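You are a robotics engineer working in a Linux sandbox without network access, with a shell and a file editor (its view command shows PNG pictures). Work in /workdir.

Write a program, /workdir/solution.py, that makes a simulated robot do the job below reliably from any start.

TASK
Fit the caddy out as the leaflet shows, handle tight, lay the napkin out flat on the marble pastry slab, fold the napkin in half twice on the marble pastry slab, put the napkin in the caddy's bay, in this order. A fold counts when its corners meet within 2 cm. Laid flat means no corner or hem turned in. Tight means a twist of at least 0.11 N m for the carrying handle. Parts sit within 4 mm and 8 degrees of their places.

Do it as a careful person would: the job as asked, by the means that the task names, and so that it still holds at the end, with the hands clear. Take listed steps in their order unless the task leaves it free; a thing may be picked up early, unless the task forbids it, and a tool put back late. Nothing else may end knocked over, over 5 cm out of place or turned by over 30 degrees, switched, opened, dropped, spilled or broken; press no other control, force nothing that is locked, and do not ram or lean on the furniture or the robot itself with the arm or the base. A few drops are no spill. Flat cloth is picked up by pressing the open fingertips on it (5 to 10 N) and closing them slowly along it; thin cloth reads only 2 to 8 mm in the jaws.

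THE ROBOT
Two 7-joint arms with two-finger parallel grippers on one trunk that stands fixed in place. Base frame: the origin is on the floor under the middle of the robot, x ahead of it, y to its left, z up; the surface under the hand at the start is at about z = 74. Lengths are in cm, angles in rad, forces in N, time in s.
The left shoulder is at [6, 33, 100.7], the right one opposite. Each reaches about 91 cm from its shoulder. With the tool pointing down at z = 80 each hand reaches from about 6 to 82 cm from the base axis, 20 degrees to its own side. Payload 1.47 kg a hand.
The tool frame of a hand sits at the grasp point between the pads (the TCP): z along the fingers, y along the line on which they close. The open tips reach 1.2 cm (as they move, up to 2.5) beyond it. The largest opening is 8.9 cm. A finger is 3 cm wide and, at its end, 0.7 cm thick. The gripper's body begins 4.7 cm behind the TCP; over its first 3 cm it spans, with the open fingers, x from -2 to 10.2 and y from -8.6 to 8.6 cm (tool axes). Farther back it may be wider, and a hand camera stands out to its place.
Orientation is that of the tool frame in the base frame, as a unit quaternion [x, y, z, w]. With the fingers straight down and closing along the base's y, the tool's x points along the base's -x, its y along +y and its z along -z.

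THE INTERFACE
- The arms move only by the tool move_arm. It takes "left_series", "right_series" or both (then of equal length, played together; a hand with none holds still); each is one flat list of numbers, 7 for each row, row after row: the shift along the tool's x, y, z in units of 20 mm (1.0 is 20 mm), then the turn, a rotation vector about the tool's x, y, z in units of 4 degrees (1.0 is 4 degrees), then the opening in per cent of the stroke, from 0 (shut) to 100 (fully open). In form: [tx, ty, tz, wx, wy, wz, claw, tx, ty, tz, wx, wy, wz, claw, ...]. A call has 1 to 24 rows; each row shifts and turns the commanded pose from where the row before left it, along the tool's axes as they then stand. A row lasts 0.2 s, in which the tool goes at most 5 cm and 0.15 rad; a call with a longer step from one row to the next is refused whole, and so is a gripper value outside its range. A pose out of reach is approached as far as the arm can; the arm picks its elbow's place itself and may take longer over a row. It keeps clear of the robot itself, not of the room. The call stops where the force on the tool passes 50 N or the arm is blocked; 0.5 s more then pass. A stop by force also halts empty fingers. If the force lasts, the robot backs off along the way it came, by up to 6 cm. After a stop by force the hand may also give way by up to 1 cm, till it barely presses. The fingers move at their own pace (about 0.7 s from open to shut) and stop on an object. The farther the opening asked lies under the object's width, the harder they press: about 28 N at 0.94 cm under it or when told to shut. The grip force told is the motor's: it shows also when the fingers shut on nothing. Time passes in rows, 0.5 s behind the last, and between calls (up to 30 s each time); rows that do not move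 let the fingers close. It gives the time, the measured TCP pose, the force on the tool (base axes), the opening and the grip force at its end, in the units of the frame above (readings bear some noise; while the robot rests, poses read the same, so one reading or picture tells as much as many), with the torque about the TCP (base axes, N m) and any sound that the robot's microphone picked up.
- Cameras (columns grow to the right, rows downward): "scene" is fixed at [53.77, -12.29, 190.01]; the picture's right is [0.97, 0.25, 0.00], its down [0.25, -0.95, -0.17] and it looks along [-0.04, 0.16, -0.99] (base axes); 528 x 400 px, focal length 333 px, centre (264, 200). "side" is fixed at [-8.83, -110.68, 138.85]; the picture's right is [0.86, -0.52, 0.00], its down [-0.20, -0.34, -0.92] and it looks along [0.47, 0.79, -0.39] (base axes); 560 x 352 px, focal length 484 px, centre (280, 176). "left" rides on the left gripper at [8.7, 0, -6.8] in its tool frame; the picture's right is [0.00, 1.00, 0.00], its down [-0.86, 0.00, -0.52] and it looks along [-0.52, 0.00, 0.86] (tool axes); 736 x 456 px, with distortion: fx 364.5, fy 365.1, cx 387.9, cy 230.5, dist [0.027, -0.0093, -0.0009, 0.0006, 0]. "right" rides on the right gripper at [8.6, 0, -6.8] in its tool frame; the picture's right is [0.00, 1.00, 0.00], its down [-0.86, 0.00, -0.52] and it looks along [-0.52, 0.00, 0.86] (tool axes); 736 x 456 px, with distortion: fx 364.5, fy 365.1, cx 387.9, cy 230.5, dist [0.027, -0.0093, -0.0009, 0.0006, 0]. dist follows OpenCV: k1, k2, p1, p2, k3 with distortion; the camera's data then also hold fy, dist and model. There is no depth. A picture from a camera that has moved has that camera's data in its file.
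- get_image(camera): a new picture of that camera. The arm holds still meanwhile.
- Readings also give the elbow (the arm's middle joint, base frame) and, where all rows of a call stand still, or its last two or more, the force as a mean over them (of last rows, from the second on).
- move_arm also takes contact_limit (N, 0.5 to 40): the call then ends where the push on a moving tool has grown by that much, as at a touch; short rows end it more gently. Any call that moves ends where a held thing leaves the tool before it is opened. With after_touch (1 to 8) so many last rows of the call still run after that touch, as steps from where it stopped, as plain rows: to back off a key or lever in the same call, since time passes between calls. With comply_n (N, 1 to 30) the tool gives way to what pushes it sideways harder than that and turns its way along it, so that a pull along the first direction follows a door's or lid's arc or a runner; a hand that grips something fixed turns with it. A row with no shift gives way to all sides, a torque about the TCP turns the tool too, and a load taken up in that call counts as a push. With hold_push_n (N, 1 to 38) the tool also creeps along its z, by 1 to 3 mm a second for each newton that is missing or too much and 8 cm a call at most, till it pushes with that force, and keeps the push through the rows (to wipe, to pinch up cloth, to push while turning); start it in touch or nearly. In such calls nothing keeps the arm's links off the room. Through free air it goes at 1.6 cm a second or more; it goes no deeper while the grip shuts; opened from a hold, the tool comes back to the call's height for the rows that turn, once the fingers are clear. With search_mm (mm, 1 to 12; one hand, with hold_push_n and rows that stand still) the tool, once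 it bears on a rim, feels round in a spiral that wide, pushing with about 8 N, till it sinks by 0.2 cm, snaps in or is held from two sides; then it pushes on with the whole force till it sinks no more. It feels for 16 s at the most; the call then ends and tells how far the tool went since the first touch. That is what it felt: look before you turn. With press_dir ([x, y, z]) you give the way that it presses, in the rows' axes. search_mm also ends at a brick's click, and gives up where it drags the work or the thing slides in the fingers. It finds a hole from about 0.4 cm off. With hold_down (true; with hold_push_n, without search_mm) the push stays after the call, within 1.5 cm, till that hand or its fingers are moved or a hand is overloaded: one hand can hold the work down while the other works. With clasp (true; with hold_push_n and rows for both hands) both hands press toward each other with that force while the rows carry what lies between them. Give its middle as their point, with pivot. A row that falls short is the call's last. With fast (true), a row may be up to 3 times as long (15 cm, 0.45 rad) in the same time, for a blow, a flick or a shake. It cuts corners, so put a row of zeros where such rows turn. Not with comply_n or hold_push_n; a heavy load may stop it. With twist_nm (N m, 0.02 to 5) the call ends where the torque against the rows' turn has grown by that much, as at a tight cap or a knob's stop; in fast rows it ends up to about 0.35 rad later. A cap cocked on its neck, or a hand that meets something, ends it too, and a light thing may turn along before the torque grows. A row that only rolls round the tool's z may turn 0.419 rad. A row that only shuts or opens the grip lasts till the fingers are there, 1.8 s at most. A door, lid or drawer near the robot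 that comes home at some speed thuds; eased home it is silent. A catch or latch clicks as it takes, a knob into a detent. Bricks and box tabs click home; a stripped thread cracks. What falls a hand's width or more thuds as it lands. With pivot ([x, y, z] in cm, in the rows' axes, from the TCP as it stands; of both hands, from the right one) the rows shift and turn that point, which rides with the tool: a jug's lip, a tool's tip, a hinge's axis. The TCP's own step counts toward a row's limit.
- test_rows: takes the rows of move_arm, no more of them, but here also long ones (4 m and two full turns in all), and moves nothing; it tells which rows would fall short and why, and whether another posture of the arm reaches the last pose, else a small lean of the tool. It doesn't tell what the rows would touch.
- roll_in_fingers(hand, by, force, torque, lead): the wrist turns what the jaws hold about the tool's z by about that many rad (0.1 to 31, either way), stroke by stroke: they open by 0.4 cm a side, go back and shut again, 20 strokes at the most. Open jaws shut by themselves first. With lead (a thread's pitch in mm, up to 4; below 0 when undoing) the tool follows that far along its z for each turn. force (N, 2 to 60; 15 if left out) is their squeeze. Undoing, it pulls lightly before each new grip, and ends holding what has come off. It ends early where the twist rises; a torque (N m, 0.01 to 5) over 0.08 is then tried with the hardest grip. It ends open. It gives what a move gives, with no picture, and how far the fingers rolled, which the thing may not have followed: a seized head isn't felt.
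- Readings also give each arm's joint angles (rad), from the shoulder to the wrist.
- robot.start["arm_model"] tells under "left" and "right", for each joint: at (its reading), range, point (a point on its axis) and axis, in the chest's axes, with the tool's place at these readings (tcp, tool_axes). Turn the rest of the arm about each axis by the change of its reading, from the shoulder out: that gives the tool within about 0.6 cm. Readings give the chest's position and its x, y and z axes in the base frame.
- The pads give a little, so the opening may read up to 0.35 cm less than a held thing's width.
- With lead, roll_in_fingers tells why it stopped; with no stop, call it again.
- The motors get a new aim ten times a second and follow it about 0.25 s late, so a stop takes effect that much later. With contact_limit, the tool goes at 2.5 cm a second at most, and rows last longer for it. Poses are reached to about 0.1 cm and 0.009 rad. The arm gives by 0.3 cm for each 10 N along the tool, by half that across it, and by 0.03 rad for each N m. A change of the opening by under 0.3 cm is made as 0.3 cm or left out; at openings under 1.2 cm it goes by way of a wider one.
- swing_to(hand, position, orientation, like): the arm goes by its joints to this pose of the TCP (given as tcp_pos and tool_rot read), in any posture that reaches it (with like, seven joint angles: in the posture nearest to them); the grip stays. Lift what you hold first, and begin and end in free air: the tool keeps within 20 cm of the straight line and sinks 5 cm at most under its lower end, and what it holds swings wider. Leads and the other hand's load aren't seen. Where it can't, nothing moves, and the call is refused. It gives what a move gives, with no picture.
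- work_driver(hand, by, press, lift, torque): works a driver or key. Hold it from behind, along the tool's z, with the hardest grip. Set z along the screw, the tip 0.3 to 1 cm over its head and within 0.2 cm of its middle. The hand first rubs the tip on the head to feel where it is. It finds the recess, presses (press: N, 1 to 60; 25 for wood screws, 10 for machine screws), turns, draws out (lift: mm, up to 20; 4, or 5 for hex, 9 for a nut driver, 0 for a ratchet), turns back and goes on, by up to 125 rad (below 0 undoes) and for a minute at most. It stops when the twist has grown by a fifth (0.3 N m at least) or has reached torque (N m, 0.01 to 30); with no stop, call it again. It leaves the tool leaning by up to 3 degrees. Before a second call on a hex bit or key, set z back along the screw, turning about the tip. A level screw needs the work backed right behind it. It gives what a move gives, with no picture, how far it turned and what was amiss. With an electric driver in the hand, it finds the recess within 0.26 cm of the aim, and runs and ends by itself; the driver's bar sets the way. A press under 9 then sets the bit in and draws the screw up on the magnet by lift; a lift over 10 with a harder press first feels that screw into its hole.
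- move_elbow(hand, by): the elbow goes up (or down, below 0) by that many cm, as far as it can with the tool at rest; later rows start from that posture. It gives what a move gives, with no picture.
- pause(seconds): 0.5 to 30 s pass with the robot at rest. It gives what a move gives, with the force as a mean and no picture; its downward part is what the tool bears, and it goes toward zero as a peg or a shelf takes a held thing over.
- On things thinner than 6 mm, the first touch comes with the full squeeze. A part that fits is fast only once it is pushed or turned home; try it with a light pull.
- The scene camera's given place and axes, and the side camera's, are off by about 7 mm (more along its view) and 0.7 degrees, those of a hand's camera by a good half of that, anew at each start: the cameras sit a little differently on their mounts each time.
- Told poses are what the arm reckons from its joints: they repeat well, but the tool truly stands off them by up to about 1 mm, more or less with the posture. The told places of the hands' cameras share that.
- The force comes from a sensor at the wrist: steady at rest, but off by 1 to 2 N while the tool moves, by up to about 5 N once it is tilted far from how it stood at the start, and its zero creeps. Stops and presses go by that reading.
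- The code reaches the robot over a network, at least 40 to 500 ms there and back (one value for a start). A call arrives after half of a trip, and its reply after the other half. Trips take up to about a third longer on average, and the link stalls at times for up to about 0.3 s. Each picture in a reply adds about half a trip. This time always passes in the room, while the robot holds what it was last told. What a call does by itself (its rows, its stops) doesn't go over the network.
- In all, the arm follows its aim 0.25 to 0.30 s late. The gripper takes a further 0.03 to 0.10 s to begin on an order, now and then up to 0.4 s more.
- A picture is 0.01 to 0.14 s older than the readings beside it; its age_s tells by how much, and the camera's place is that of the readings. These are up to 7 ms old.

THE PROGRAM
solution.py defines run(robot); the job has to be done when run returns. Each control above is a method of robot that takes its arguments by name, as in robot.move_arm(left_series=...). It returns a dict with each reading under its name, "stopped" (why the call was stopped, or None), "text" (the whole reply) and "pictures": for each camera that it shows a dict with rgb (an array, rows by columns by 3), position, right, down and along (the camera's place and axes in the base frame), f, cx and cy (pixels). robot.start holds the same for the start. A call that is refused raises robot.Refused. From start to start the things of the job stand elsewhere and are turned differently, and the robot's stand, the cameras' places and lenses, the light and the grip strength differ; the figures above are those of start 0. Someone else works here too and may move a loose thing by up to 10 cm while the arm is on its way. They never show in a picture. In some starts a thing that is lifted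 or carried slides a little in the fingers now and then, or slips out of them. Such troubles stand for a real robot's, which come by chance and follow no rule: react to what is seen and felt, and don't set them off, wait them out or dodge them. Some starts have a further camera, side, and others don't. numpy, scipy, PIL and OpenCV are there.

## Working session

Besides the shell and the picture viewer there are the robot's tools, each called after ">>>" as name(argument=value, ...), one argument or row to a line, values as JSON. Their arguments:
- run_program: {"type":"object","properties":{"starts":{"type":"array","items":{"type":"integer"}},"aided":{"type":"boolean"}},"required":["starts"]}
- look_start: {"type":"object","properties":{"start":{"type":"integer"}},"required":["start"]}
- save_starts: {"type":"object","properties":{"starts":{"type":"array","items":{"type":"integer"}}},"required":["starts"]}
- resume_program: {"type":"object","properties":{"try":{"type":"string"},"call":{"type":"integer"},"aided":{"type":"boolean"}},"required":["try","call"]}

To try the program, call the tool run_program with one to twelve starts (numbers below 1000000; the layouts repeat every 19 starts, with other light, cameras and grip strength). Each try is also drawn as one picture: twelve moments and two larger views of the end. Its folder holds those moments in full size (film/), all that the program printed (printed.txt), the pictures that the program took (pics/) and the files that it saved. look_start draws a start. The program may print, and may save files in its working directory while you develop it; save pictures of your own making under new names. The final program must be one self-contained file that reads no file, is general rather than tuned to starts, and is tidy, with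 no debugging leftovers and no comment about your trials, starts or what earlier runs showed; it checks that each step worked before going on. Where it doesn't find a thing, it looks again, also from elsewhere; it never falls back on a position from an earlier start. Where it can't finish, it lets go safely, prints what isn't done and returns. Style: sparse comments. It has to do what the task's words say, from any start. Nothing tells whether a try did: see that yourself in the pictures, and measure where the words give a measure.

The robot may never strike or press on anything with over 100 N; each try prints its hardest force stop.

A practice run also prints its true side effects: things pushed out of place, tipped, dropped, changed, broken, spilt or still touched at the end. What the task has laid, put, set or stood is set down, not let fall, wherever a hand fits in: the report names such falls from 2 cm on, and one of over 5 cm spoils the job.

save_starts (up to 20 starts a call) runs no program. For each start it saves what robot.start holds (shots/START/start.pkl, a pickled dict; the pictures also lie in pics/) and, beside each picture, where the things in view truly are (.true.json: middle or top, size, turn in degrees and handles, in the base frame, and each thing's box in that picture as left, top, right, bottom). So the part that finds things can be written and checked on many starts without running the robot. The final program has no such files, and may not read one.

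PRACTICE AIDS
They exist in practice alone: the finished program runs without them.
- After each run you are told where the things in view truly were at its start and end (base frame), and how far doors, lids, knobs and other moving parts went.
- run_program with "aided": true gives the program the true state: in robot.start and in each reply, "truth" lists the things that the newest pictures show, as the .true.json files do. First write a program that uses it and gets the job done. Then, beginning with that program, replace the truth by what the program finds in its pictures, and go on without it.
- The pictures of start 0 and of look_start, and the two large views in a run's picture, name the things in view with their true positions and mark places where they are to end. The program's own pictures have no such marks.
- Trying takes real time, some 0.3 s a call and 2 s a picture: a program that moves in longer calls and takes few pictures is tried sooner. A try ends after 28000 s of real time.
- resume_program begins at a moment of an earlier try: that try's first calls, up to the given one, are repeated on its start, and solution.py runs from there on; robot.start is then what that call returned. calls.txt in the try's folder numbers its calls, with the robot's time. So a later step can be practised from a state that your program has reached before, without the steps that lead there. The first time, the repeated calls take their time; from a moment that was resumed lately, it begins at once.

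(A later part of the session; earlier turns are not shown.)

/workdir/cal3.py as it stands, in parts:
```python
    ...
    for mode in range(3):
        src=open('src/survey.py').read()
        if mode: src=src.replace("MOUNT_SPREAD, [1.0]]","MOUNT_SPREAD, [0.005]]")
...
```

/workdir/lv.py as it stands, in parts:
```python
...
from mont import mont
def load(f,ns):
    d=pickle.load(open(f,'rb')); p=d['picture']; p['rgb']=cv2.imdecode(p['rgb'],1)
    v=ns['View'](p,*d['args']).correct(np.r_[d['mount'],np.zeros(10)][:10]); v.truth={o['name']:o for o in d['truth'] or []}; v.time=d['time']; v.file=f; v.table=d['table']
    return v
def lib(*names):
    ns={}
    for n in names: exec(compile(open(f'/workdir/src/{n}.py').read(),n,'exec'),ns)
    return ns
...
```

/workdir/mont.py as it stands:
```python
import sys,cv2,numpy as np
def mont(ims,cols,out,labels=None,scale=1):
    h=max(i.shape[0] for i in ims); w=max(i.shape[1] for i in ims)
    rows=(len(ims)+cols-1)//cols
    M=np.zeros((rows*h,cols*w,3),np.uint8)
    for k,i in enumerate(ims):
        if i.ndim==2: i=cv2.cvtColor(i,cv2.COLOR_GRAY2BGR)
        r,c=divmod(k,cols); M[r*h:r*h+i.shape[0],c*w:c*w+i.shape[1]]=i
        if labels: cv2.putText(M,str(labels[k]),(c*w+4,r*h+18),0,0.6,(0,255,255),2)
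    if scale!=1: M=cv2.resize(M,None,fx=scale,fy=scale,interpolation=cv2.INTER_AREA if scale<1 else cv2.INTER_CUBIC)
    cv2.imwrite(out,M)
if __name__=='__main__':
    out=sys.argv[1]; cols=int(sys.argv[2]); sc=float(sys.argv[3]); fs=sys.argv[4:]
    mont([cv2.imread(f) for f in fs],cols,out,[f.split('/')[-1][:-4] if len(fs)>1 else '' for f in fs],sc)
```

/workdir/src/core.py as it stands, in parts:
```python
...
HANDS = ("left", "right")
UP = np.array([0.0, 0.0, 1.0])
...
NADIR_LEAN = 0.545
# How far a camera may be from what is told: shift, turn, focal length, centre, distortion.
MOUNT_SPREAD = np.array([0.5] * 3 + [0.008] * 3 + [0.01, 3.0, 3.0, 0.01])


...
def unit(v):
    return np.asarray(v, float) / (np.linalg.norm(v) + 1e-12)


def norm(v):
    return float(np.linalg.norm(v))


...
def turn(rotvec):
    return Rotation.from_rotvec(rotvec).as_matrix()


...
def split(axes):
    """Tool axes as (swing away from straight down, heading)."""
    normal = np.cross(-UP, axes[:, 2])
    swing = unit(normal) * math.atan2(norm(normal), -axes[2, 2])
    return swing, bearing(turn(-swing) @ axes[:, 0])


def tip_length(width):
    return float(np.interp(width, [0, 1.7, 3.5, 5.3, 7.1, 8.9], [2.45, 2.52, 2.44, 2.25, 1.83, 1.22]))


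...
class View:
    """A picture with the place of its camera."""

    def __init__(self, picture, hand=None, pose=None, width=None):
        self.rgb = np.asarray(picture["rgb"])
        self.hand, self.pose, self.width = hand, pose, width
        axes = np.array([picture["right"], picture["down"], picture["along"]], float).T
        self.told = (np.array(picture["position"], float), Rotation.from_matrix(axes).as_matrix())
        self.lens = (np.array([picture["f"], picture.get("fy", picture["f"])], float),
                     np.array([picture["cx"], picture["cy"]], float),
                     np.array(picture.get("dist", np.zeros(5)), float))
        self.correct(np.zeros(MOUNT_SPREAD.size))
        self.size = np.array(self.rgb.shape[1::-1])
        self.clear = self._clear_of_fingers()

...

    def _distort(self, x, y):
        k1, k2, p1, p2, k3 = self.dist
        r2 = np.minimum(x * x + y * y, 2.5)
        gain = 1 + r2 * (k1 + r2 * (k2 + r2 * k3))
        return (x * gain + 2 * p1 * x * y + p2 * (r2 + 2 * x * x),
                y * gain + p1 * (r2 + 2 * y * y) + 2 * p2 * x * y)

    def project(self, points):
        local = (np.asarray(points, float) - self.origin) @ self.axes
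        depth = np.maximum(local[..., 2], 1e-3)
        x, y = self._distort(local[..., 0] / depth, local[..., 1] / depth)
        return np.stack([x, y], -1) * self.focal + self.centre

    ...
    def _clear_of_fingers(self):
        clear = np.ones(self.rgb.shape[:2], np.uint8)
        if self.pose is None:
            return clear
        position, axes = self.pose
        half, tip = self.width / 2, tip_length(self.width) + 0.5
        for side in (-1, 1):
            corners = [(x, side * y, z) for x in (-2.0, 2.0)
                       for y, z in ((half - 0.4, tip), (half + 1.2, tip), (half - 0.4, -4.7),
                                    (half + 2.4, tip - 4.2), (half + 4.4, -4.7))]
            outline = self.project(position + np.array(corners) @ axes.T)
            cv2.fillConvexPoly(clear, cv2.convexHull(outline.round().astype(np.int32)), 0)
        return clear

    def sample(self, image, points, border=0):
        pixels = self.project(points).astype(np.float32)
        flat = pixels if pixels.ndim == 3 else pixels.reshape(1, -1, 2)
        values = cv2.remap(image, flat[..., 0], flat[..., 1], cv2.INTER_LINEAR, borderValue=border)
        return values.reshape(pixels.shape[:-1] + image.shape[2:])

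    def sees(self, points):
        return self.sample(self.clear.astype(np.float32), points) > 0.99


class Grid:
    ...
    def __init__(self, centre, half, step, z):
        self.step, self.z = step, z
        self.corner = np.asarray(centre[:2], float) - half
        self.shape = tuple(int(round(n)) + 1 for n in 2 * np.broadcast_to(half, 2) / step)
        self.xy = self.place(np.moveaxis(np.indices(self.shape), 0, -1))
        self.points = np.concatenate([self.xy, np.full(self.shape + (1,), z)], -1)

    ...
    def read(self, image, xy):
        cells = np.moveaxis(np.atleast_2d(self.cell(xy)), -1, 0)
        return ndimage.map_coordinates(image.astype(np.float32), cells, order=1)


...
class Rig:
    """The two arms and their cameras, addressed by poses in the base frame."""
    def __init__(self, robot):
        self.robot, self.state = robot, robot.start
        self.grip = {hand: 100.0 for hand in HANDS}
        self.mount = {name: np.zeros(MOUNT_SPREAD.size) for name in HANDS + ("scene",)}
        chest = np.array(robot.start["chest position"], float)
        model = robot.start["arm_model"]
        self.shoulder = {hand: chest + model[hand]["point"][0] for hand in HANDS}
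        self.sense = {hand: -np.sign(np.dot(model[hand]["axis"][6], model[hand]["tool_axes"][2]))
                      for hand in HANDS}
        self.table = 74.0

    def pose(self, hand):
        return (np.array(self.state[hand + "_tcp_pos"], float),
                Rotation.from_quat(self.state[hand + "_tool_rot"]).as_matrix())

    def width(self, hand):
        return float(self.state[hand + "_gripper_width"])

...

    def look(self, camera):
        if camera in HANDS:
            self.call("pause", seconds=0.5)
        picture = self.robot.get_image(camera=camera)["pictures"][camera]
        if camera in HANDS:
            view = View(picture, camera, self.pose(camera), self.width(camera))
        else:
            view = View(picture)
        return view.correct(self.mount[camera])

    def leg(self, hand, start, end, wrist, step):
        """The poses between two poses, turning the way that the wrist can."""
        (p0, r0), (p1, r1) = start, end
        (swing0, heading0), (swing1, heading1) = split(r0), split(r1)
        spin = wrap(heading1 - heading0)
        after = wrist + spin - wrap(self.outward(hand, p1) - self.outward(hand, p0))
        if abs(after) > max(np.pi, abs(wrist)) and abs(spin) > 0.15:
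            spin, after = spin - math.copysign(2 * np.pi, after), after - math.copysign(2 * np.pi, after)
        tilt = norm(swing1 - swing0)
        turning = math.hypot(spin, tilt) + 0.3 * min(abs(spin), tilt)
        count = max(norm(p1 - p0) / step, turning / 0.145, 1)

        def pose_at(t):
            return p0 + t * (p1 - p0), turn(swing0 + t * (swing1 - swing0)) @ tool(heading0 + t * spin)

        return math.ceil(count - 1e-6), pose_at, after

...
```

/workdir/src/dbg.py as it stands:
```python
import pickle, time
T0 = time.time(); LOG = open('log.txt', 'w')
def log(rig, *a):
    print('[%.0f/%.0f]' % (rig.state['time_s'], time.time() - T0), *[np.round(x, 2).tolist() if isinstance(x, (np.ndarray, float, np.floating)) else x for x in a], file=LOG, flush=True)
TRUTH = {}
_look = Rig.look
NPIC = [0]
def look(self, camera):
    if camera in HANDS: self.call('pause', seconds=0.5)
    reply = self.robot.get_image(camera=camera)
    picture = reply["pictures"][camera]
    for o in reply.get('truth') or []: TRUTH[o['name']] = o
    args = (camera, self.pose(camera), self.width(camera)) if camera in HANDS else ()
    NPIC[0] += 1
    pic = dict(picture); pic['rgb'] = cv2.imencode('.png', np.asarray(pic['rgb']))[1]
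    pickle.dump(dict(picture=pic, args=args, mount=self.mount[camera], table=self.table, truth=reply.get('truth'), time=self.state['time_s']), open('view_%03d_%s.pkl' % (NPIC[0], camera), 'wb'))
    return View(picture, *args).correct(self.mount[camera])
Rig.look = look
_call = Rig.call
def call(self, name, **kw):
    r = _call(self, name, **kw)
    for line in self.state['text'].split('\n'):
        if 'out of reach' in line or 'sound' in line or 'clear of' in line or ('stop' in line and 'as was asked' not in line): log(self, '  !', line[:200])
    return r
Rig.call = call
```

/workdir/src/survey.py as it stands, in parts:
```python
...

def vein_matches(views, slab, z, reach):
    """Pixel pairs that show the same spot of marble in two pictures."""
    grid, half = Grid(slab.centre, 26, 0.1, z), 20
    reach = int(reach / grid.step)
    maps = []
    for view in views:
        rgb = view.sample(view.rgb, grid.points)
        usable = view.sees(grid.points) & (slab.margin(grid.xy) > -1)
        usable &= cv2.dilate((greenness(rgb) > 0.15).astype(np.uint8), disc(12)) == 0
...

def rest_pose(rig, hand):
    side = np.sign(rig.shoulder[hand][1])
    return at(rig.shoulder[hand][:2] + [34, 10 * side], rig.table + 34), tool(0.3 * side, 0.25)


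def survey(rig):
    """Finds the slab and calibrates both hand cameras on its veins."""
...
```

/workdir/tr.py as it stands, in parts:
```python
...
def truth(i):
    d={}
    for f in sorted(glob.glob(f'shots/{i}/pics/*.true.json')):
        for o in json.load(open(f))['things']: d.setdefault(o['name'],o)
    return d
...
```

View /workdir/v/a.png

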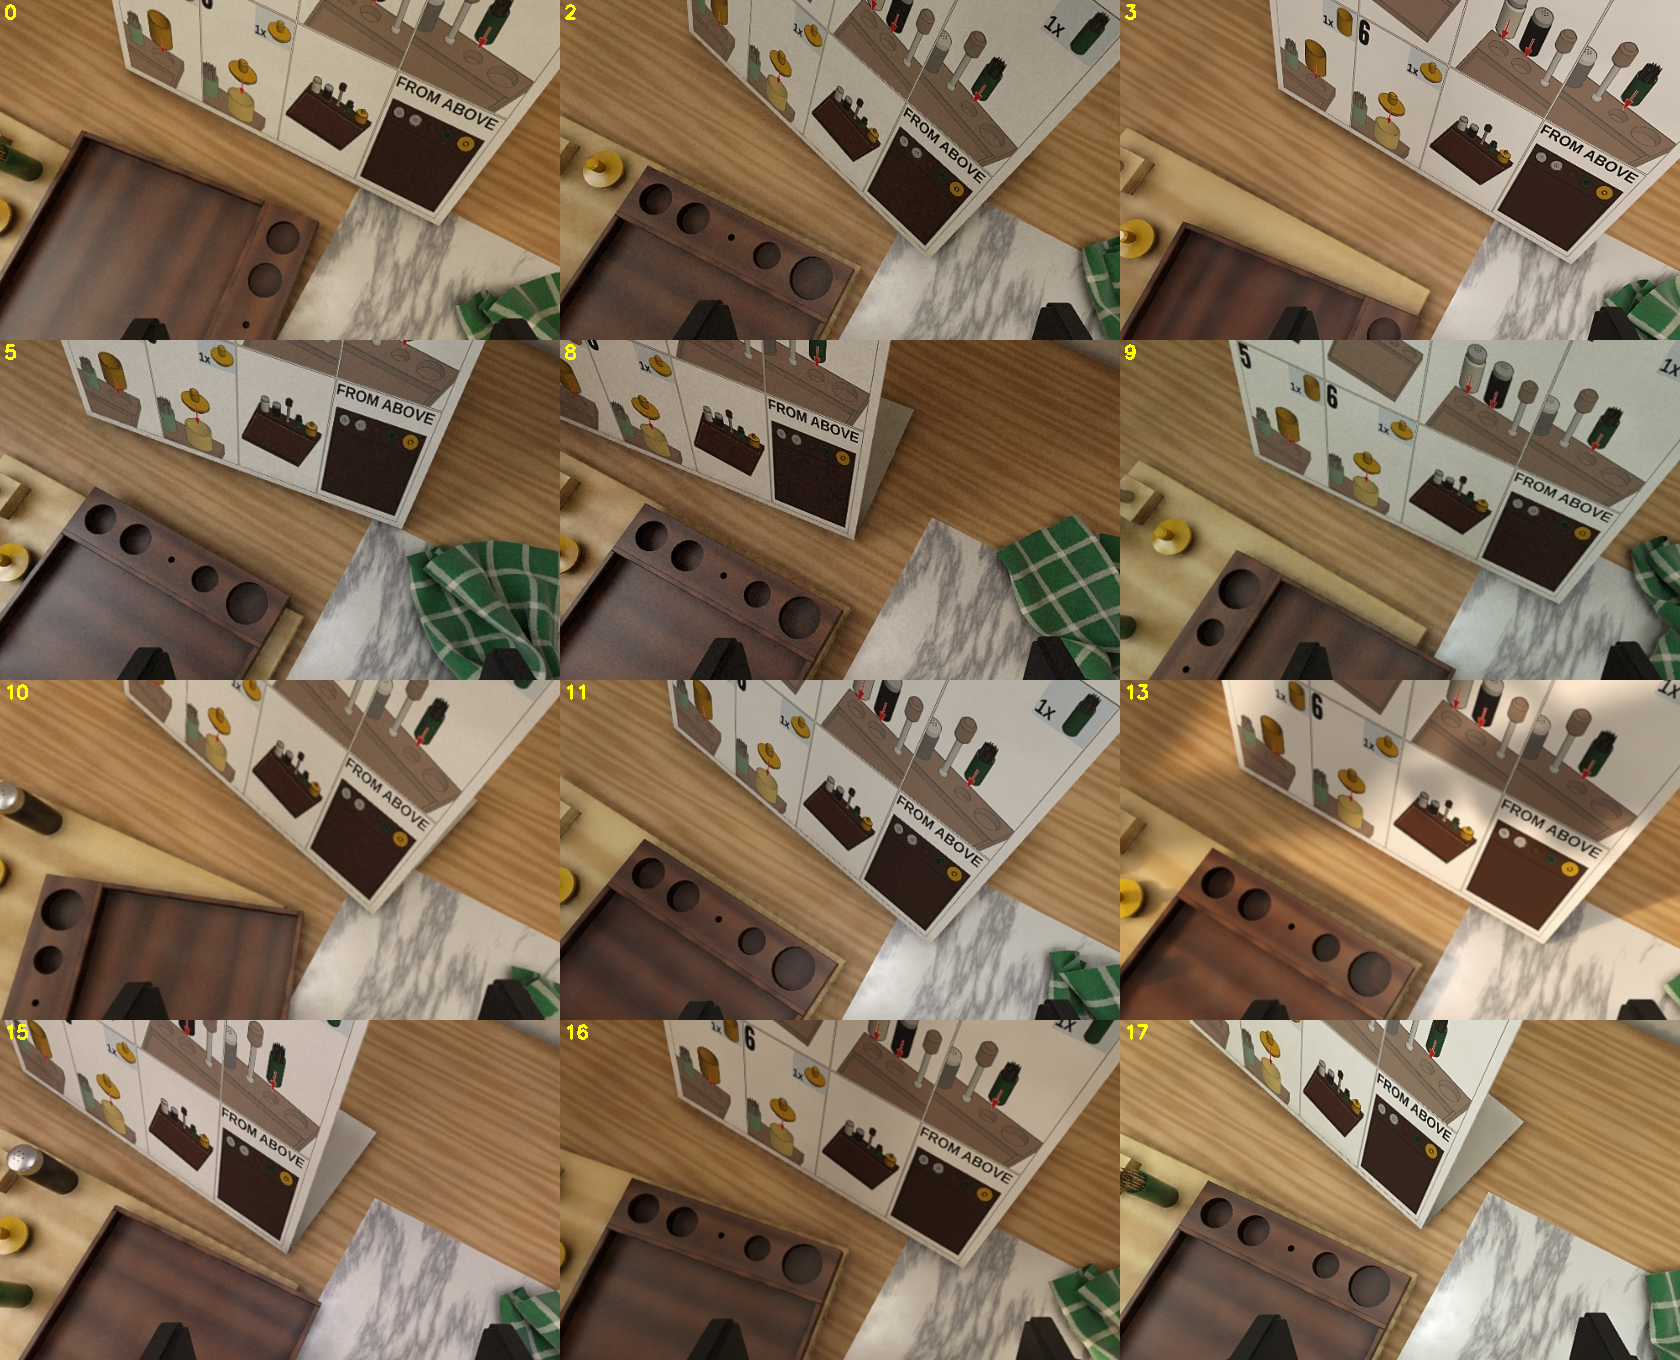

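```bash
cd /workdir && cat src/exp2.py && python3 - <<'E'
from lv import *
ns=lib('core'); ims=[]
for s in (6,7,12):
    fs=sorted(glob.glob(f'runs/005_start{s}/view_*'))
    for k in (7,9,13): ims.append(load(fs[k],ns).rgb[...,::-1])
mont(ims,3,'v/a.png',scale=0.8)
E
```

```text
def run(robot):
    rig = Rig(robot)
    for o in robot.start['truth']: TRUTH[o['name']] = o
    slab = survey(rig); log(rig, slab.centre, slab.angle, rig.table, rig.mount['left'] * [1,1,1,57,57,57], rig.mount['right']* [1,1,1,57,57,57], fit_mounts.info)
    c = np.array(TRUTH['table caddy']['centre'][:2]); b = np.array(TRUTH['small maple board']['centre'][:2])
    h = 'left'
    rig.go(h, rig.camera_over(h, b + [0, 5], 50)); rig.look(h); rig.look('scene')
    rig.go(h, rig.camera_over(h, b + [0, 15], 36, 1.57, 0.3)); rig.look(h)
    rig.go(h, rig.camera_over(h, b + [0, 15], 36, -1.57, 0.2)); rig.look(h)
    yaw = np.radians(TRUTH['table caddy']['yaw']); p = c + 11.3 * across(ray(yaw))
    hd = yaw + np.pi / 2
    if abs(wrap(hd - rig.outward(h, p))) > 1.6: hd += np.pi
    rig.go(h, rig.camera_over(h, p, 28, hd, 0.45)); rig.look(h)
    for n in ('mustard pot', 'pepper shaker', 'carrying handle'):
        p = np.array(TRUTH[n]['centre']); rig.go(h, (at(p, 93), tool(rig.outward(h, p)))); rig.look(h)
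    log(rig, 'end')
```

View /workdir/v/a.png

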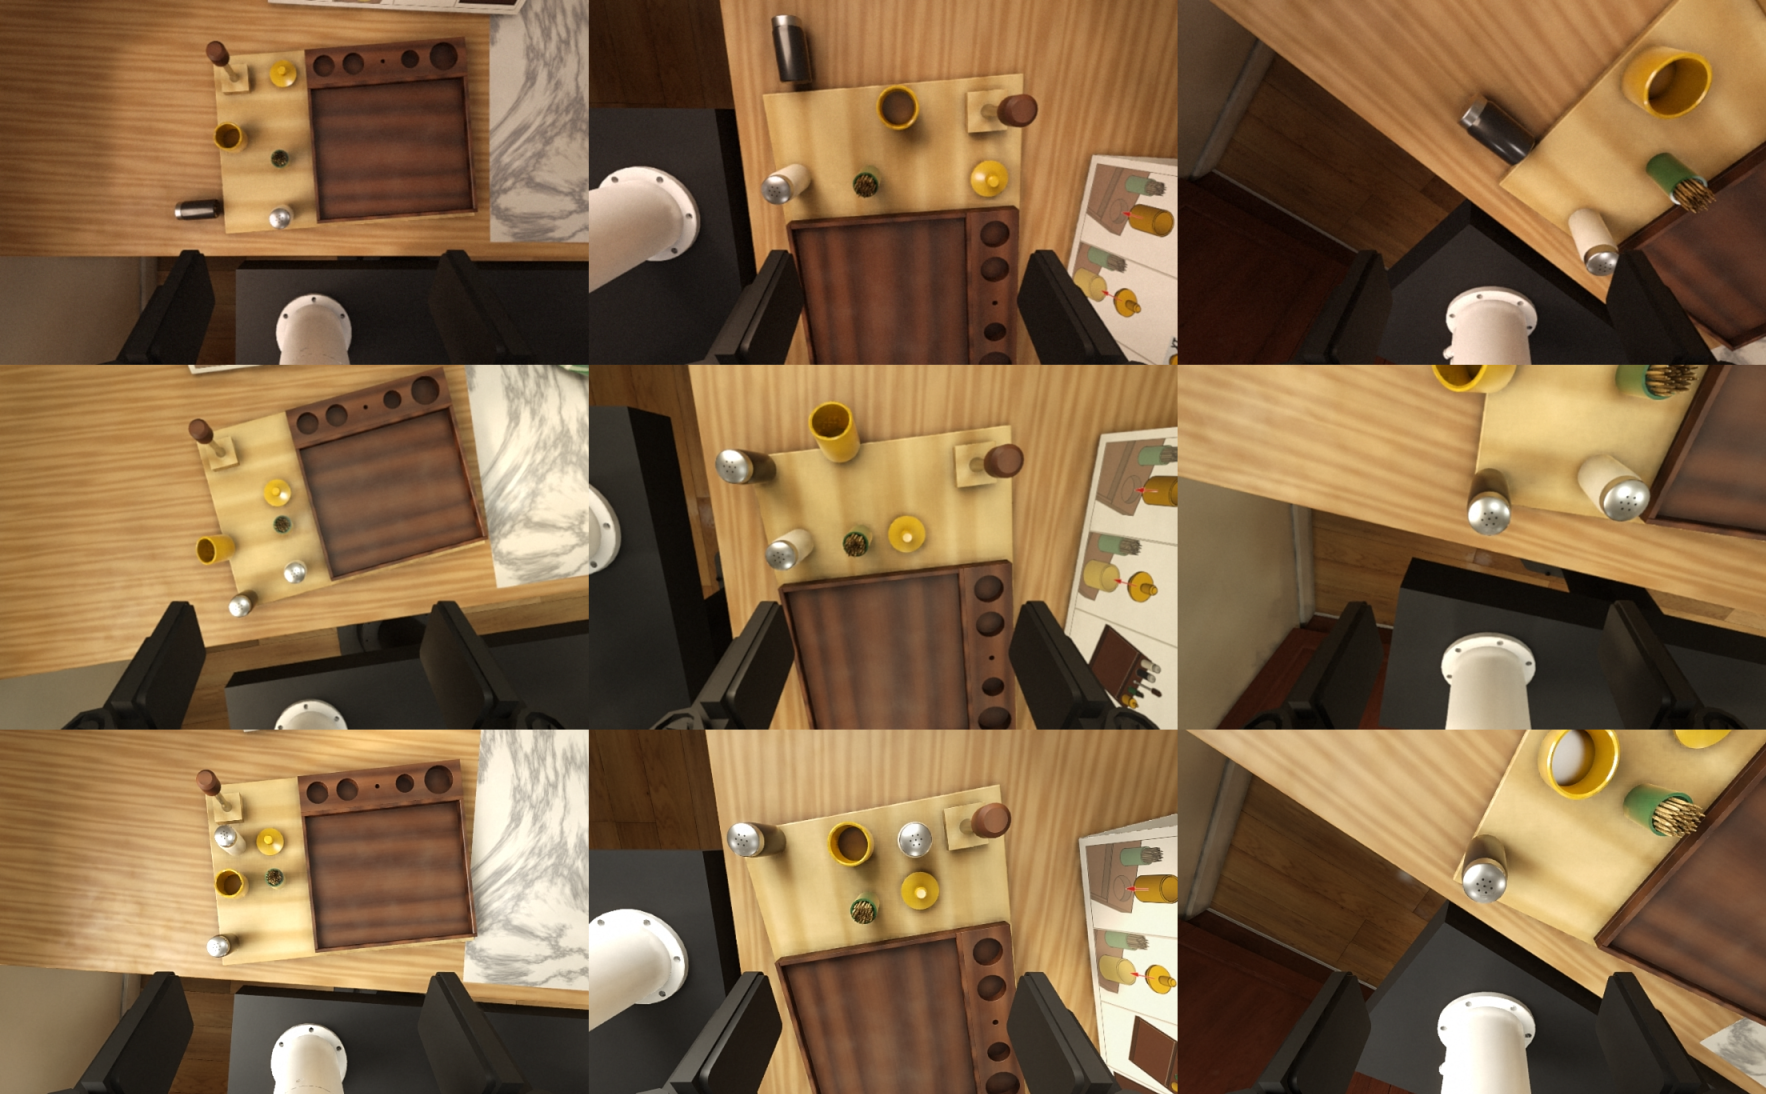

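```bash
cd /workdir && python3 - <<'E'
s=open('src/core.py').read()
s=s.replace('''# How far a camera may be from what is told: shift, turn, focal length, centre, distortion.
MOUNT_SPREAD = np.array([0.5] * 3 + [0.008] * 3 + [0.01, 3.0, 3.0, 0.01])
''','')
a=s.index('        self.lens = ('); b=s.index('    def _distort')
s=s[:a]+'''        self.focal = np.array([picture["f"], picture.get("fy", picture["f"])], float)
        self.centre = np.array([picture["cx"], picture["cy"]], float) - 0.5
        self.dist = np.array(picture.get("dist", np.zeros(5)), float)
        self.correct(np.zeros(6) if mount is None else mount)
        self.clear = self._clear_of_fingers()

    def correct(self, mount):
        origin, axes = self.told
        self.origin, self.axes = origin + axes @ mount[:3], axes @ turn(mount[3:])
        return self

'''+s[b:]
s=s.replace("def __init__(self, picture, hand=None, pose=None, width=None):","def __init__(self, picture, hand=None, pose=None, width=None, mount=None):")
s=s.replace('''        self.mount = {name: np.zeros(MOUNT_SPREAD.size) for name in HANDS + ("scene",)}''','''        self.mount = {hand: np.zeros(6) for hand in HANDS}''')
a=s.index('    def look(self, camera):'); b=s.index('    def leg(')
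s=s[:a]+'''    def look(self, camera):
        if camera not in HANDS:
            return View(self.picture(camera))
        self.call("pause", seconds=0.5)
        return View(self.picture(camera), camera, self.pose(camera), self.width(camera), self.mount[camera])

    def picture(self, camera):
        return self.robot.get_image(camera=camera)["pictures"][camera]

'''+s[b:]
s=s.replace("half, tip = self.width / 2, tip_length(self.width) + 0.5","half, tip = self.width / 2, tip_length(self.width) + 0.3").replace("for x in (-2.0, 2.0)","for x in (-1.8, 1.8)").replace("half - 0.4","half - 0.2")
open('src/core.py','w').write(s)

s=open('src/survey.py').read()
a=s.index('def vein_matches'); b=s.index('def rest_pose')
open('old_vein.py','w').write(s[a:b])
s=s[:a]+'''# Edges of an open finger's outline in the tool's axes: start, end and number of probes.
FINGER_EDGES = [((0.9, 4.471, 1.191), (-1.0, 4.471, 1.185), 24), ((-1.543, 4.471, 0.6), (-1.559, 4.471, -1.8), 24),
                ((1.503, 5.02, 1.091), (1.503, 4.72, 1.091), 8), ((1.503, 5.184, -0.1), (1.503, 5.184, 0.9), 16)]
MOUNT_SPREAD = np.array([0.25, 0.25, 0.7, 0.0045, 0.0045, 0.0045])


def pixel_values(image, pixels):
    return ndimage.map_coordinates(image, [pixels[..., 1], pixels[..., 0]], order=1, mode="nearest")


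def fit_mount(views):
    """A hand camera's offset on its mount, from where its pictures show the open fingers."""
    view, grey = views[-1], np.mean([view.rgb for view in views], (0, 3))
    points = np.concatenate([np.linspace(a, b, count) for a, b, count in FINGER_EDGES])
    ways = np.concatenate([[np.subtract(b, a)] * count for a, b, count in FINGER_EDGES])
    points, ways = np.concatenate([points, points * (1, -1, 1)]), np.concatenate([ways, ways * (-1, 1, -1)])

    def outline(mount):
        view.correct(mount)
        first, second = (view.project(view.pose[0] + p @ view.pose[1].T) for p in (points, points + 0.01 * ways))
        way = (second - first) / np.linalg.norm(second - first, axis=1, keepdims=True)
        return first, way[:, ::-1] * (-1, 1)

    soft = cv2.GaussianBlur(np.log(grey + 8), (0, 0), 2.5)
    shifts = np.stack(np.meshgrid(*[np.arange(-60, 61, 3)] * 2), -1).reshape(-1, 1, 2)
    found = []
    for depth in np.arange(-1.9, 2.0, 0.2):
        pixels, out = outline(np.array([0, 0, depth, 0, 0, 0]))
        step = pixel_values(soft, pixels + shifts + 4 * out) - pixel_values(soft, pixels + shifts - 4 * out)
        score = np.tanh(step).mean(1)
        found.append((score.max(), depth, pixels + shifts[score.argmax()], out))
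    _, depth, pixels, out = max(found, key=lambda item: item[0])
    x = np.array([0.1, 0.1, depth / MOUNT_SPREAD[2], 0, 0, 0, 0])
    for reach in (8, 4, 3):
        steps = np.arange(-reach, reach + 0.1, 0.25)
        profile = pixel_values(grey, pixels[:, None] + steps[:, None] * out[:, None])
        slope = ndimage.gaussian_filter1d(profile, 3, axis=1, order=1, mode="nearest")
        weight = np.maximum(slope - 0.5 * slope.max(1, keepdims=True), 0) + 1e-9
        edges = pixels + (weight @ steps / weight.sum(1))[:, None] * out
        usable = (pixels[:, 1] < grey.shape[0] - 6) & (slope.max(1) > 0.7)

        def misfit(x):
            gaps = ((outline(x[:6] * MOUNT_SPREAD)[0] - edges) * out).sum(1) + 0.2 * x[6]
            return np.concatenate([gaps[usable], 0.3 * x])

        fit = least_squares(misfit, x, loss="soft_l1", f_scale=0.3)
        x = fit.x
        pixels, out = outline(x[:6] * MOUNT_SPREAD)
    fit_mount.info = usable.mean(), np.median(abs(fit.fun)), x[6]
    return x[:6] * MOUNT_SPREAD if usable.mean() > 0.7 and np.median(abs(fit.fun)) < 0.4 else None


'''+s[b:]
open('src/survey.py','w').write(s)

open('src/dbg.py','w').write('''import pickle, time
T0 = time.time(); LOG = open('log.txt', 'w')
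def log(rig, *a):
    print('[%.0f/%.0f]' % (rig.state['time_s'], time.time() - T0), *[np.round(x, 2).tolist() if isinstance(x, (np.ndarray, float, np.floating)) else x for x in a], file=LOG, flush=True)
TRUTH = {}
NPIC = [0]
def picture(self, camera):
    reply = self.robot.get_image(camera=camera)
    picture = reply["pictures"][camera]
    for o in reply.get('truth') or []: TRUTH[o['name']] = o
    args = (camera, self.pose(camera), self.width(camera)) if camera in HANDS else ()
    NPIC[0] += 1
    pic = dict(picture); pic['rgb'] = cv2.imencode('.png', np.asarray(pic['rgb']))[1]
    pickle.dump(dict(picture=pic, args=args, mount=self.mount.get(camera), table=self.table, truth=reply.get('truth'), time=self.state['time_s']), open('view_%03d_%s.pkl' % (NPIC[0], camera), 'wb'))
    return picture
Rig.picture = picture
_call = Rig.call
def call(self, name, **kw):
    try: return _call(self, name, **kw)
    finally:
        for line in self.state['text'].split('\\n'):
            if 'out of reach' in line or 'sound' in line or 'clear of' in line or ('stop' in line and 'as was asked' not in line and 'so far' not in line): log(self, '  !', line[:200])
Rig.call = call
''')
s=open('lv.py').read()
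s=s.replace("v=ns['View'](p,*d['args']).correct(np.r_[d['mount'],np.zeros(10)][:10]);","m=d['mount'] if mount is None else mount; v=ns['View'](p,*d['args'],mount=m[:6] if d['args'] else None);").replace("def load(f,ns):","def load(f,ns,mount=None):")
open('lv.py','w').write(s)
E
cat > c5.py <<'E'
from lv import *
ns=lib('core','cloth_see','survey'); globals().update(ns)
np.set_printoptions(precision=2,suppress=True,linewidth=220)
S5=[0,1,3,4,5,6,7,9,12,14,17,18]
def views5(s):
    fs=sorted(glob.glob(f'runs/005_start{s}/view_*')); M=pickle.load(open('m005.pkl','rb'))
    return [load(f,ns,M.get((s,f.split('_')[-1][:-4]))) for f in fs]
if __name__=='__main__':
    M={}
    for s in S5:
        vs=[load(f,ns) for f in sorted(glob.glob(f'runs/005_start{s}/view_*'))]
        for h in HANDS: M[s,h]=fit_mount([v for v in vs if v.hand==h]); print(s,h,M[s,h]*[1,1,1,57,57,57],np.array(fit_mount.info))
    pickle.dump(M,open('m005.pkl','wb'))
E
python3 c5.py; python3 - <<'E'
from c5 import *
names=['salt shaker','pepper shaker','toothpick holder','mustard pot','mustard pot lid','carrying handle']
C={n:[] for n in names}
for s in S5:
    for v in views5(s)[9:]:
        for n in names:
            if n not in v.truth: continue
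            o=v.truth[n]; c=np.array(o['centre']); d=c-v.origin; el=np.degrees(np.arctan2(norm(d[:2]),-d[2]))
            ends=[c+[0,0,k*o['size'][2]/2] for k in (-1.2,0,1.2)]
            if o['tilt']<3 and v.sees(np.array(ends)).all(): C[n].append((el-1.2*norm(d),s,v,c))
ims=[]
for k in range(2):
  for n in names:
    _,s,v,c=sorted(C[n],key=lambda t:-t[0])[k*2]
    w=unit(c-v.origin); r=unit(np.cross(w,UP)); 
    U,V=np.meshgrid(np.arange(-3.5,3.5,0.025),np.arange(7,-7,-0.025))
    im=v.sample(v.rgb,c+U[...,None]*r+V[...,None]*UP)[...,::-1].copy()
    for z in range(-6,7): cv2.line(im,(0,280-40*z),(8,280-40*z),(255,0,0),1)
    ims.append(im); print(n,s,np.degrees(np.arccos(-w[2])).round())
mont(ims,6,'v/a.png')
E
```

```text
0 left [-0.23  0.05  0.17 -0.28  0.22 -0.18] [0.94 0.08 0.28]
0 right [-0.03 -0.23  0.65 -0.05  0.15 -0.13] [0.85 0.06 0.26]
1 left [ 0.41 -0.16  0.38  0.06  0.52 -0.69] [ 0.89  0.06 -1.14]
1 right [ 0.09  0.53 -0.04 -0.07 -0.26 -0.35] [0.99 0.08 0.29]
3 left [ 0.18  0.06  0.1   0.03 -0.17 -0.22] [ 0.93  0.06 -0.14]
3 right [-0.17 -0.23 -1.05  0.18 -0.05 -0.02] [0.96 0.06 0.14]
4 left [-0.21  0.63  0.53  0.16  0.07  0.  ] [ 0.94  0.07 -0.18]
4 right [ 0.35 -0.1   0.59 -0.16 -0.85 -0.  ] [ 0.85  0.06 -0.5 ]
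5 left [-0.19  0.   -0.38 -0.02  0.12 -0.31] [ 0.97  0.07 -0.37]
5 right [ 0.22 -0.05  0.34  0.07 -0.66 -0.02] [0.9  0.06 0.29]
6 left [-0.49 -0.44 -0.41  0.12  0.05  0.11] [ 0.92  0.07 -0.59]
6 right [ 0.13  0.48 -0.3   0.26 -0.33  0.61] [ 1.    0.08 -1.17]
7 left [-0.02 -0.   -0.25 -0.31  0.28  0.09] [ 0.97  0.06 -0.46]
7 right [ 0.5   0.12 -0.06  0.02  0.03  0.16] [ 0.94  0.06 -0.1 ]
9 left [-0.39  0.55 -1.02 -0.11  0.1   0.31] [1.   0.07 0.38]
9 right [-0.57 -0.15 -0.93  0.04 -0.05  0.21] [ 0.97  0.06 -0.34]
12 left [ 0.19 -0.05  0.22 -0.03  0.02 -0.05] [0.92 0.07 0.23]
12 right [-0.01  0.39 -0.83  0.04 -0.19  0.22] [ 1.    0.07 -1.13]
14 left [-0.5   0.08 -0.45  0.23 -0.01 -1.05] [ 0.98  0.08 -0.33]
14 right [ 0.38  0.03 -0.41  0.39  0.12 -0.3 ] [ 0.94  0.07 -0.06]
17 left [-0.2  -0.18  0.67  0.13  0.23  0.02] [ 0.86  0.06 -0.84]
17 right [ 0.34  0.19 -0.6   0.16  0.27  0.23] [0.99 0.08 0.25]
18 left [-0.06 -0.23 -0.45  0.24  0.2  -0.2 ] [ 0.92  0.07 -0.35]
18 right [0.26 0.09 0.37 0.14 0.04 0.01] [ 0.9   0.07 -0.44]
salt shaker 17 52.0
pepper shaker 17 55.0
toothpick holder 12 46.0
mustard pot 1 47.0
mustard pot lid 17 47.0
carrying handle 17 25.0
salt shaker 1 56.0
pepper shaker 17 48.0
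toothpick holder 6 49.0
mustard pot 0 45.0
mustard pot lid 18 41.0
carrying handle 12 25.0
```

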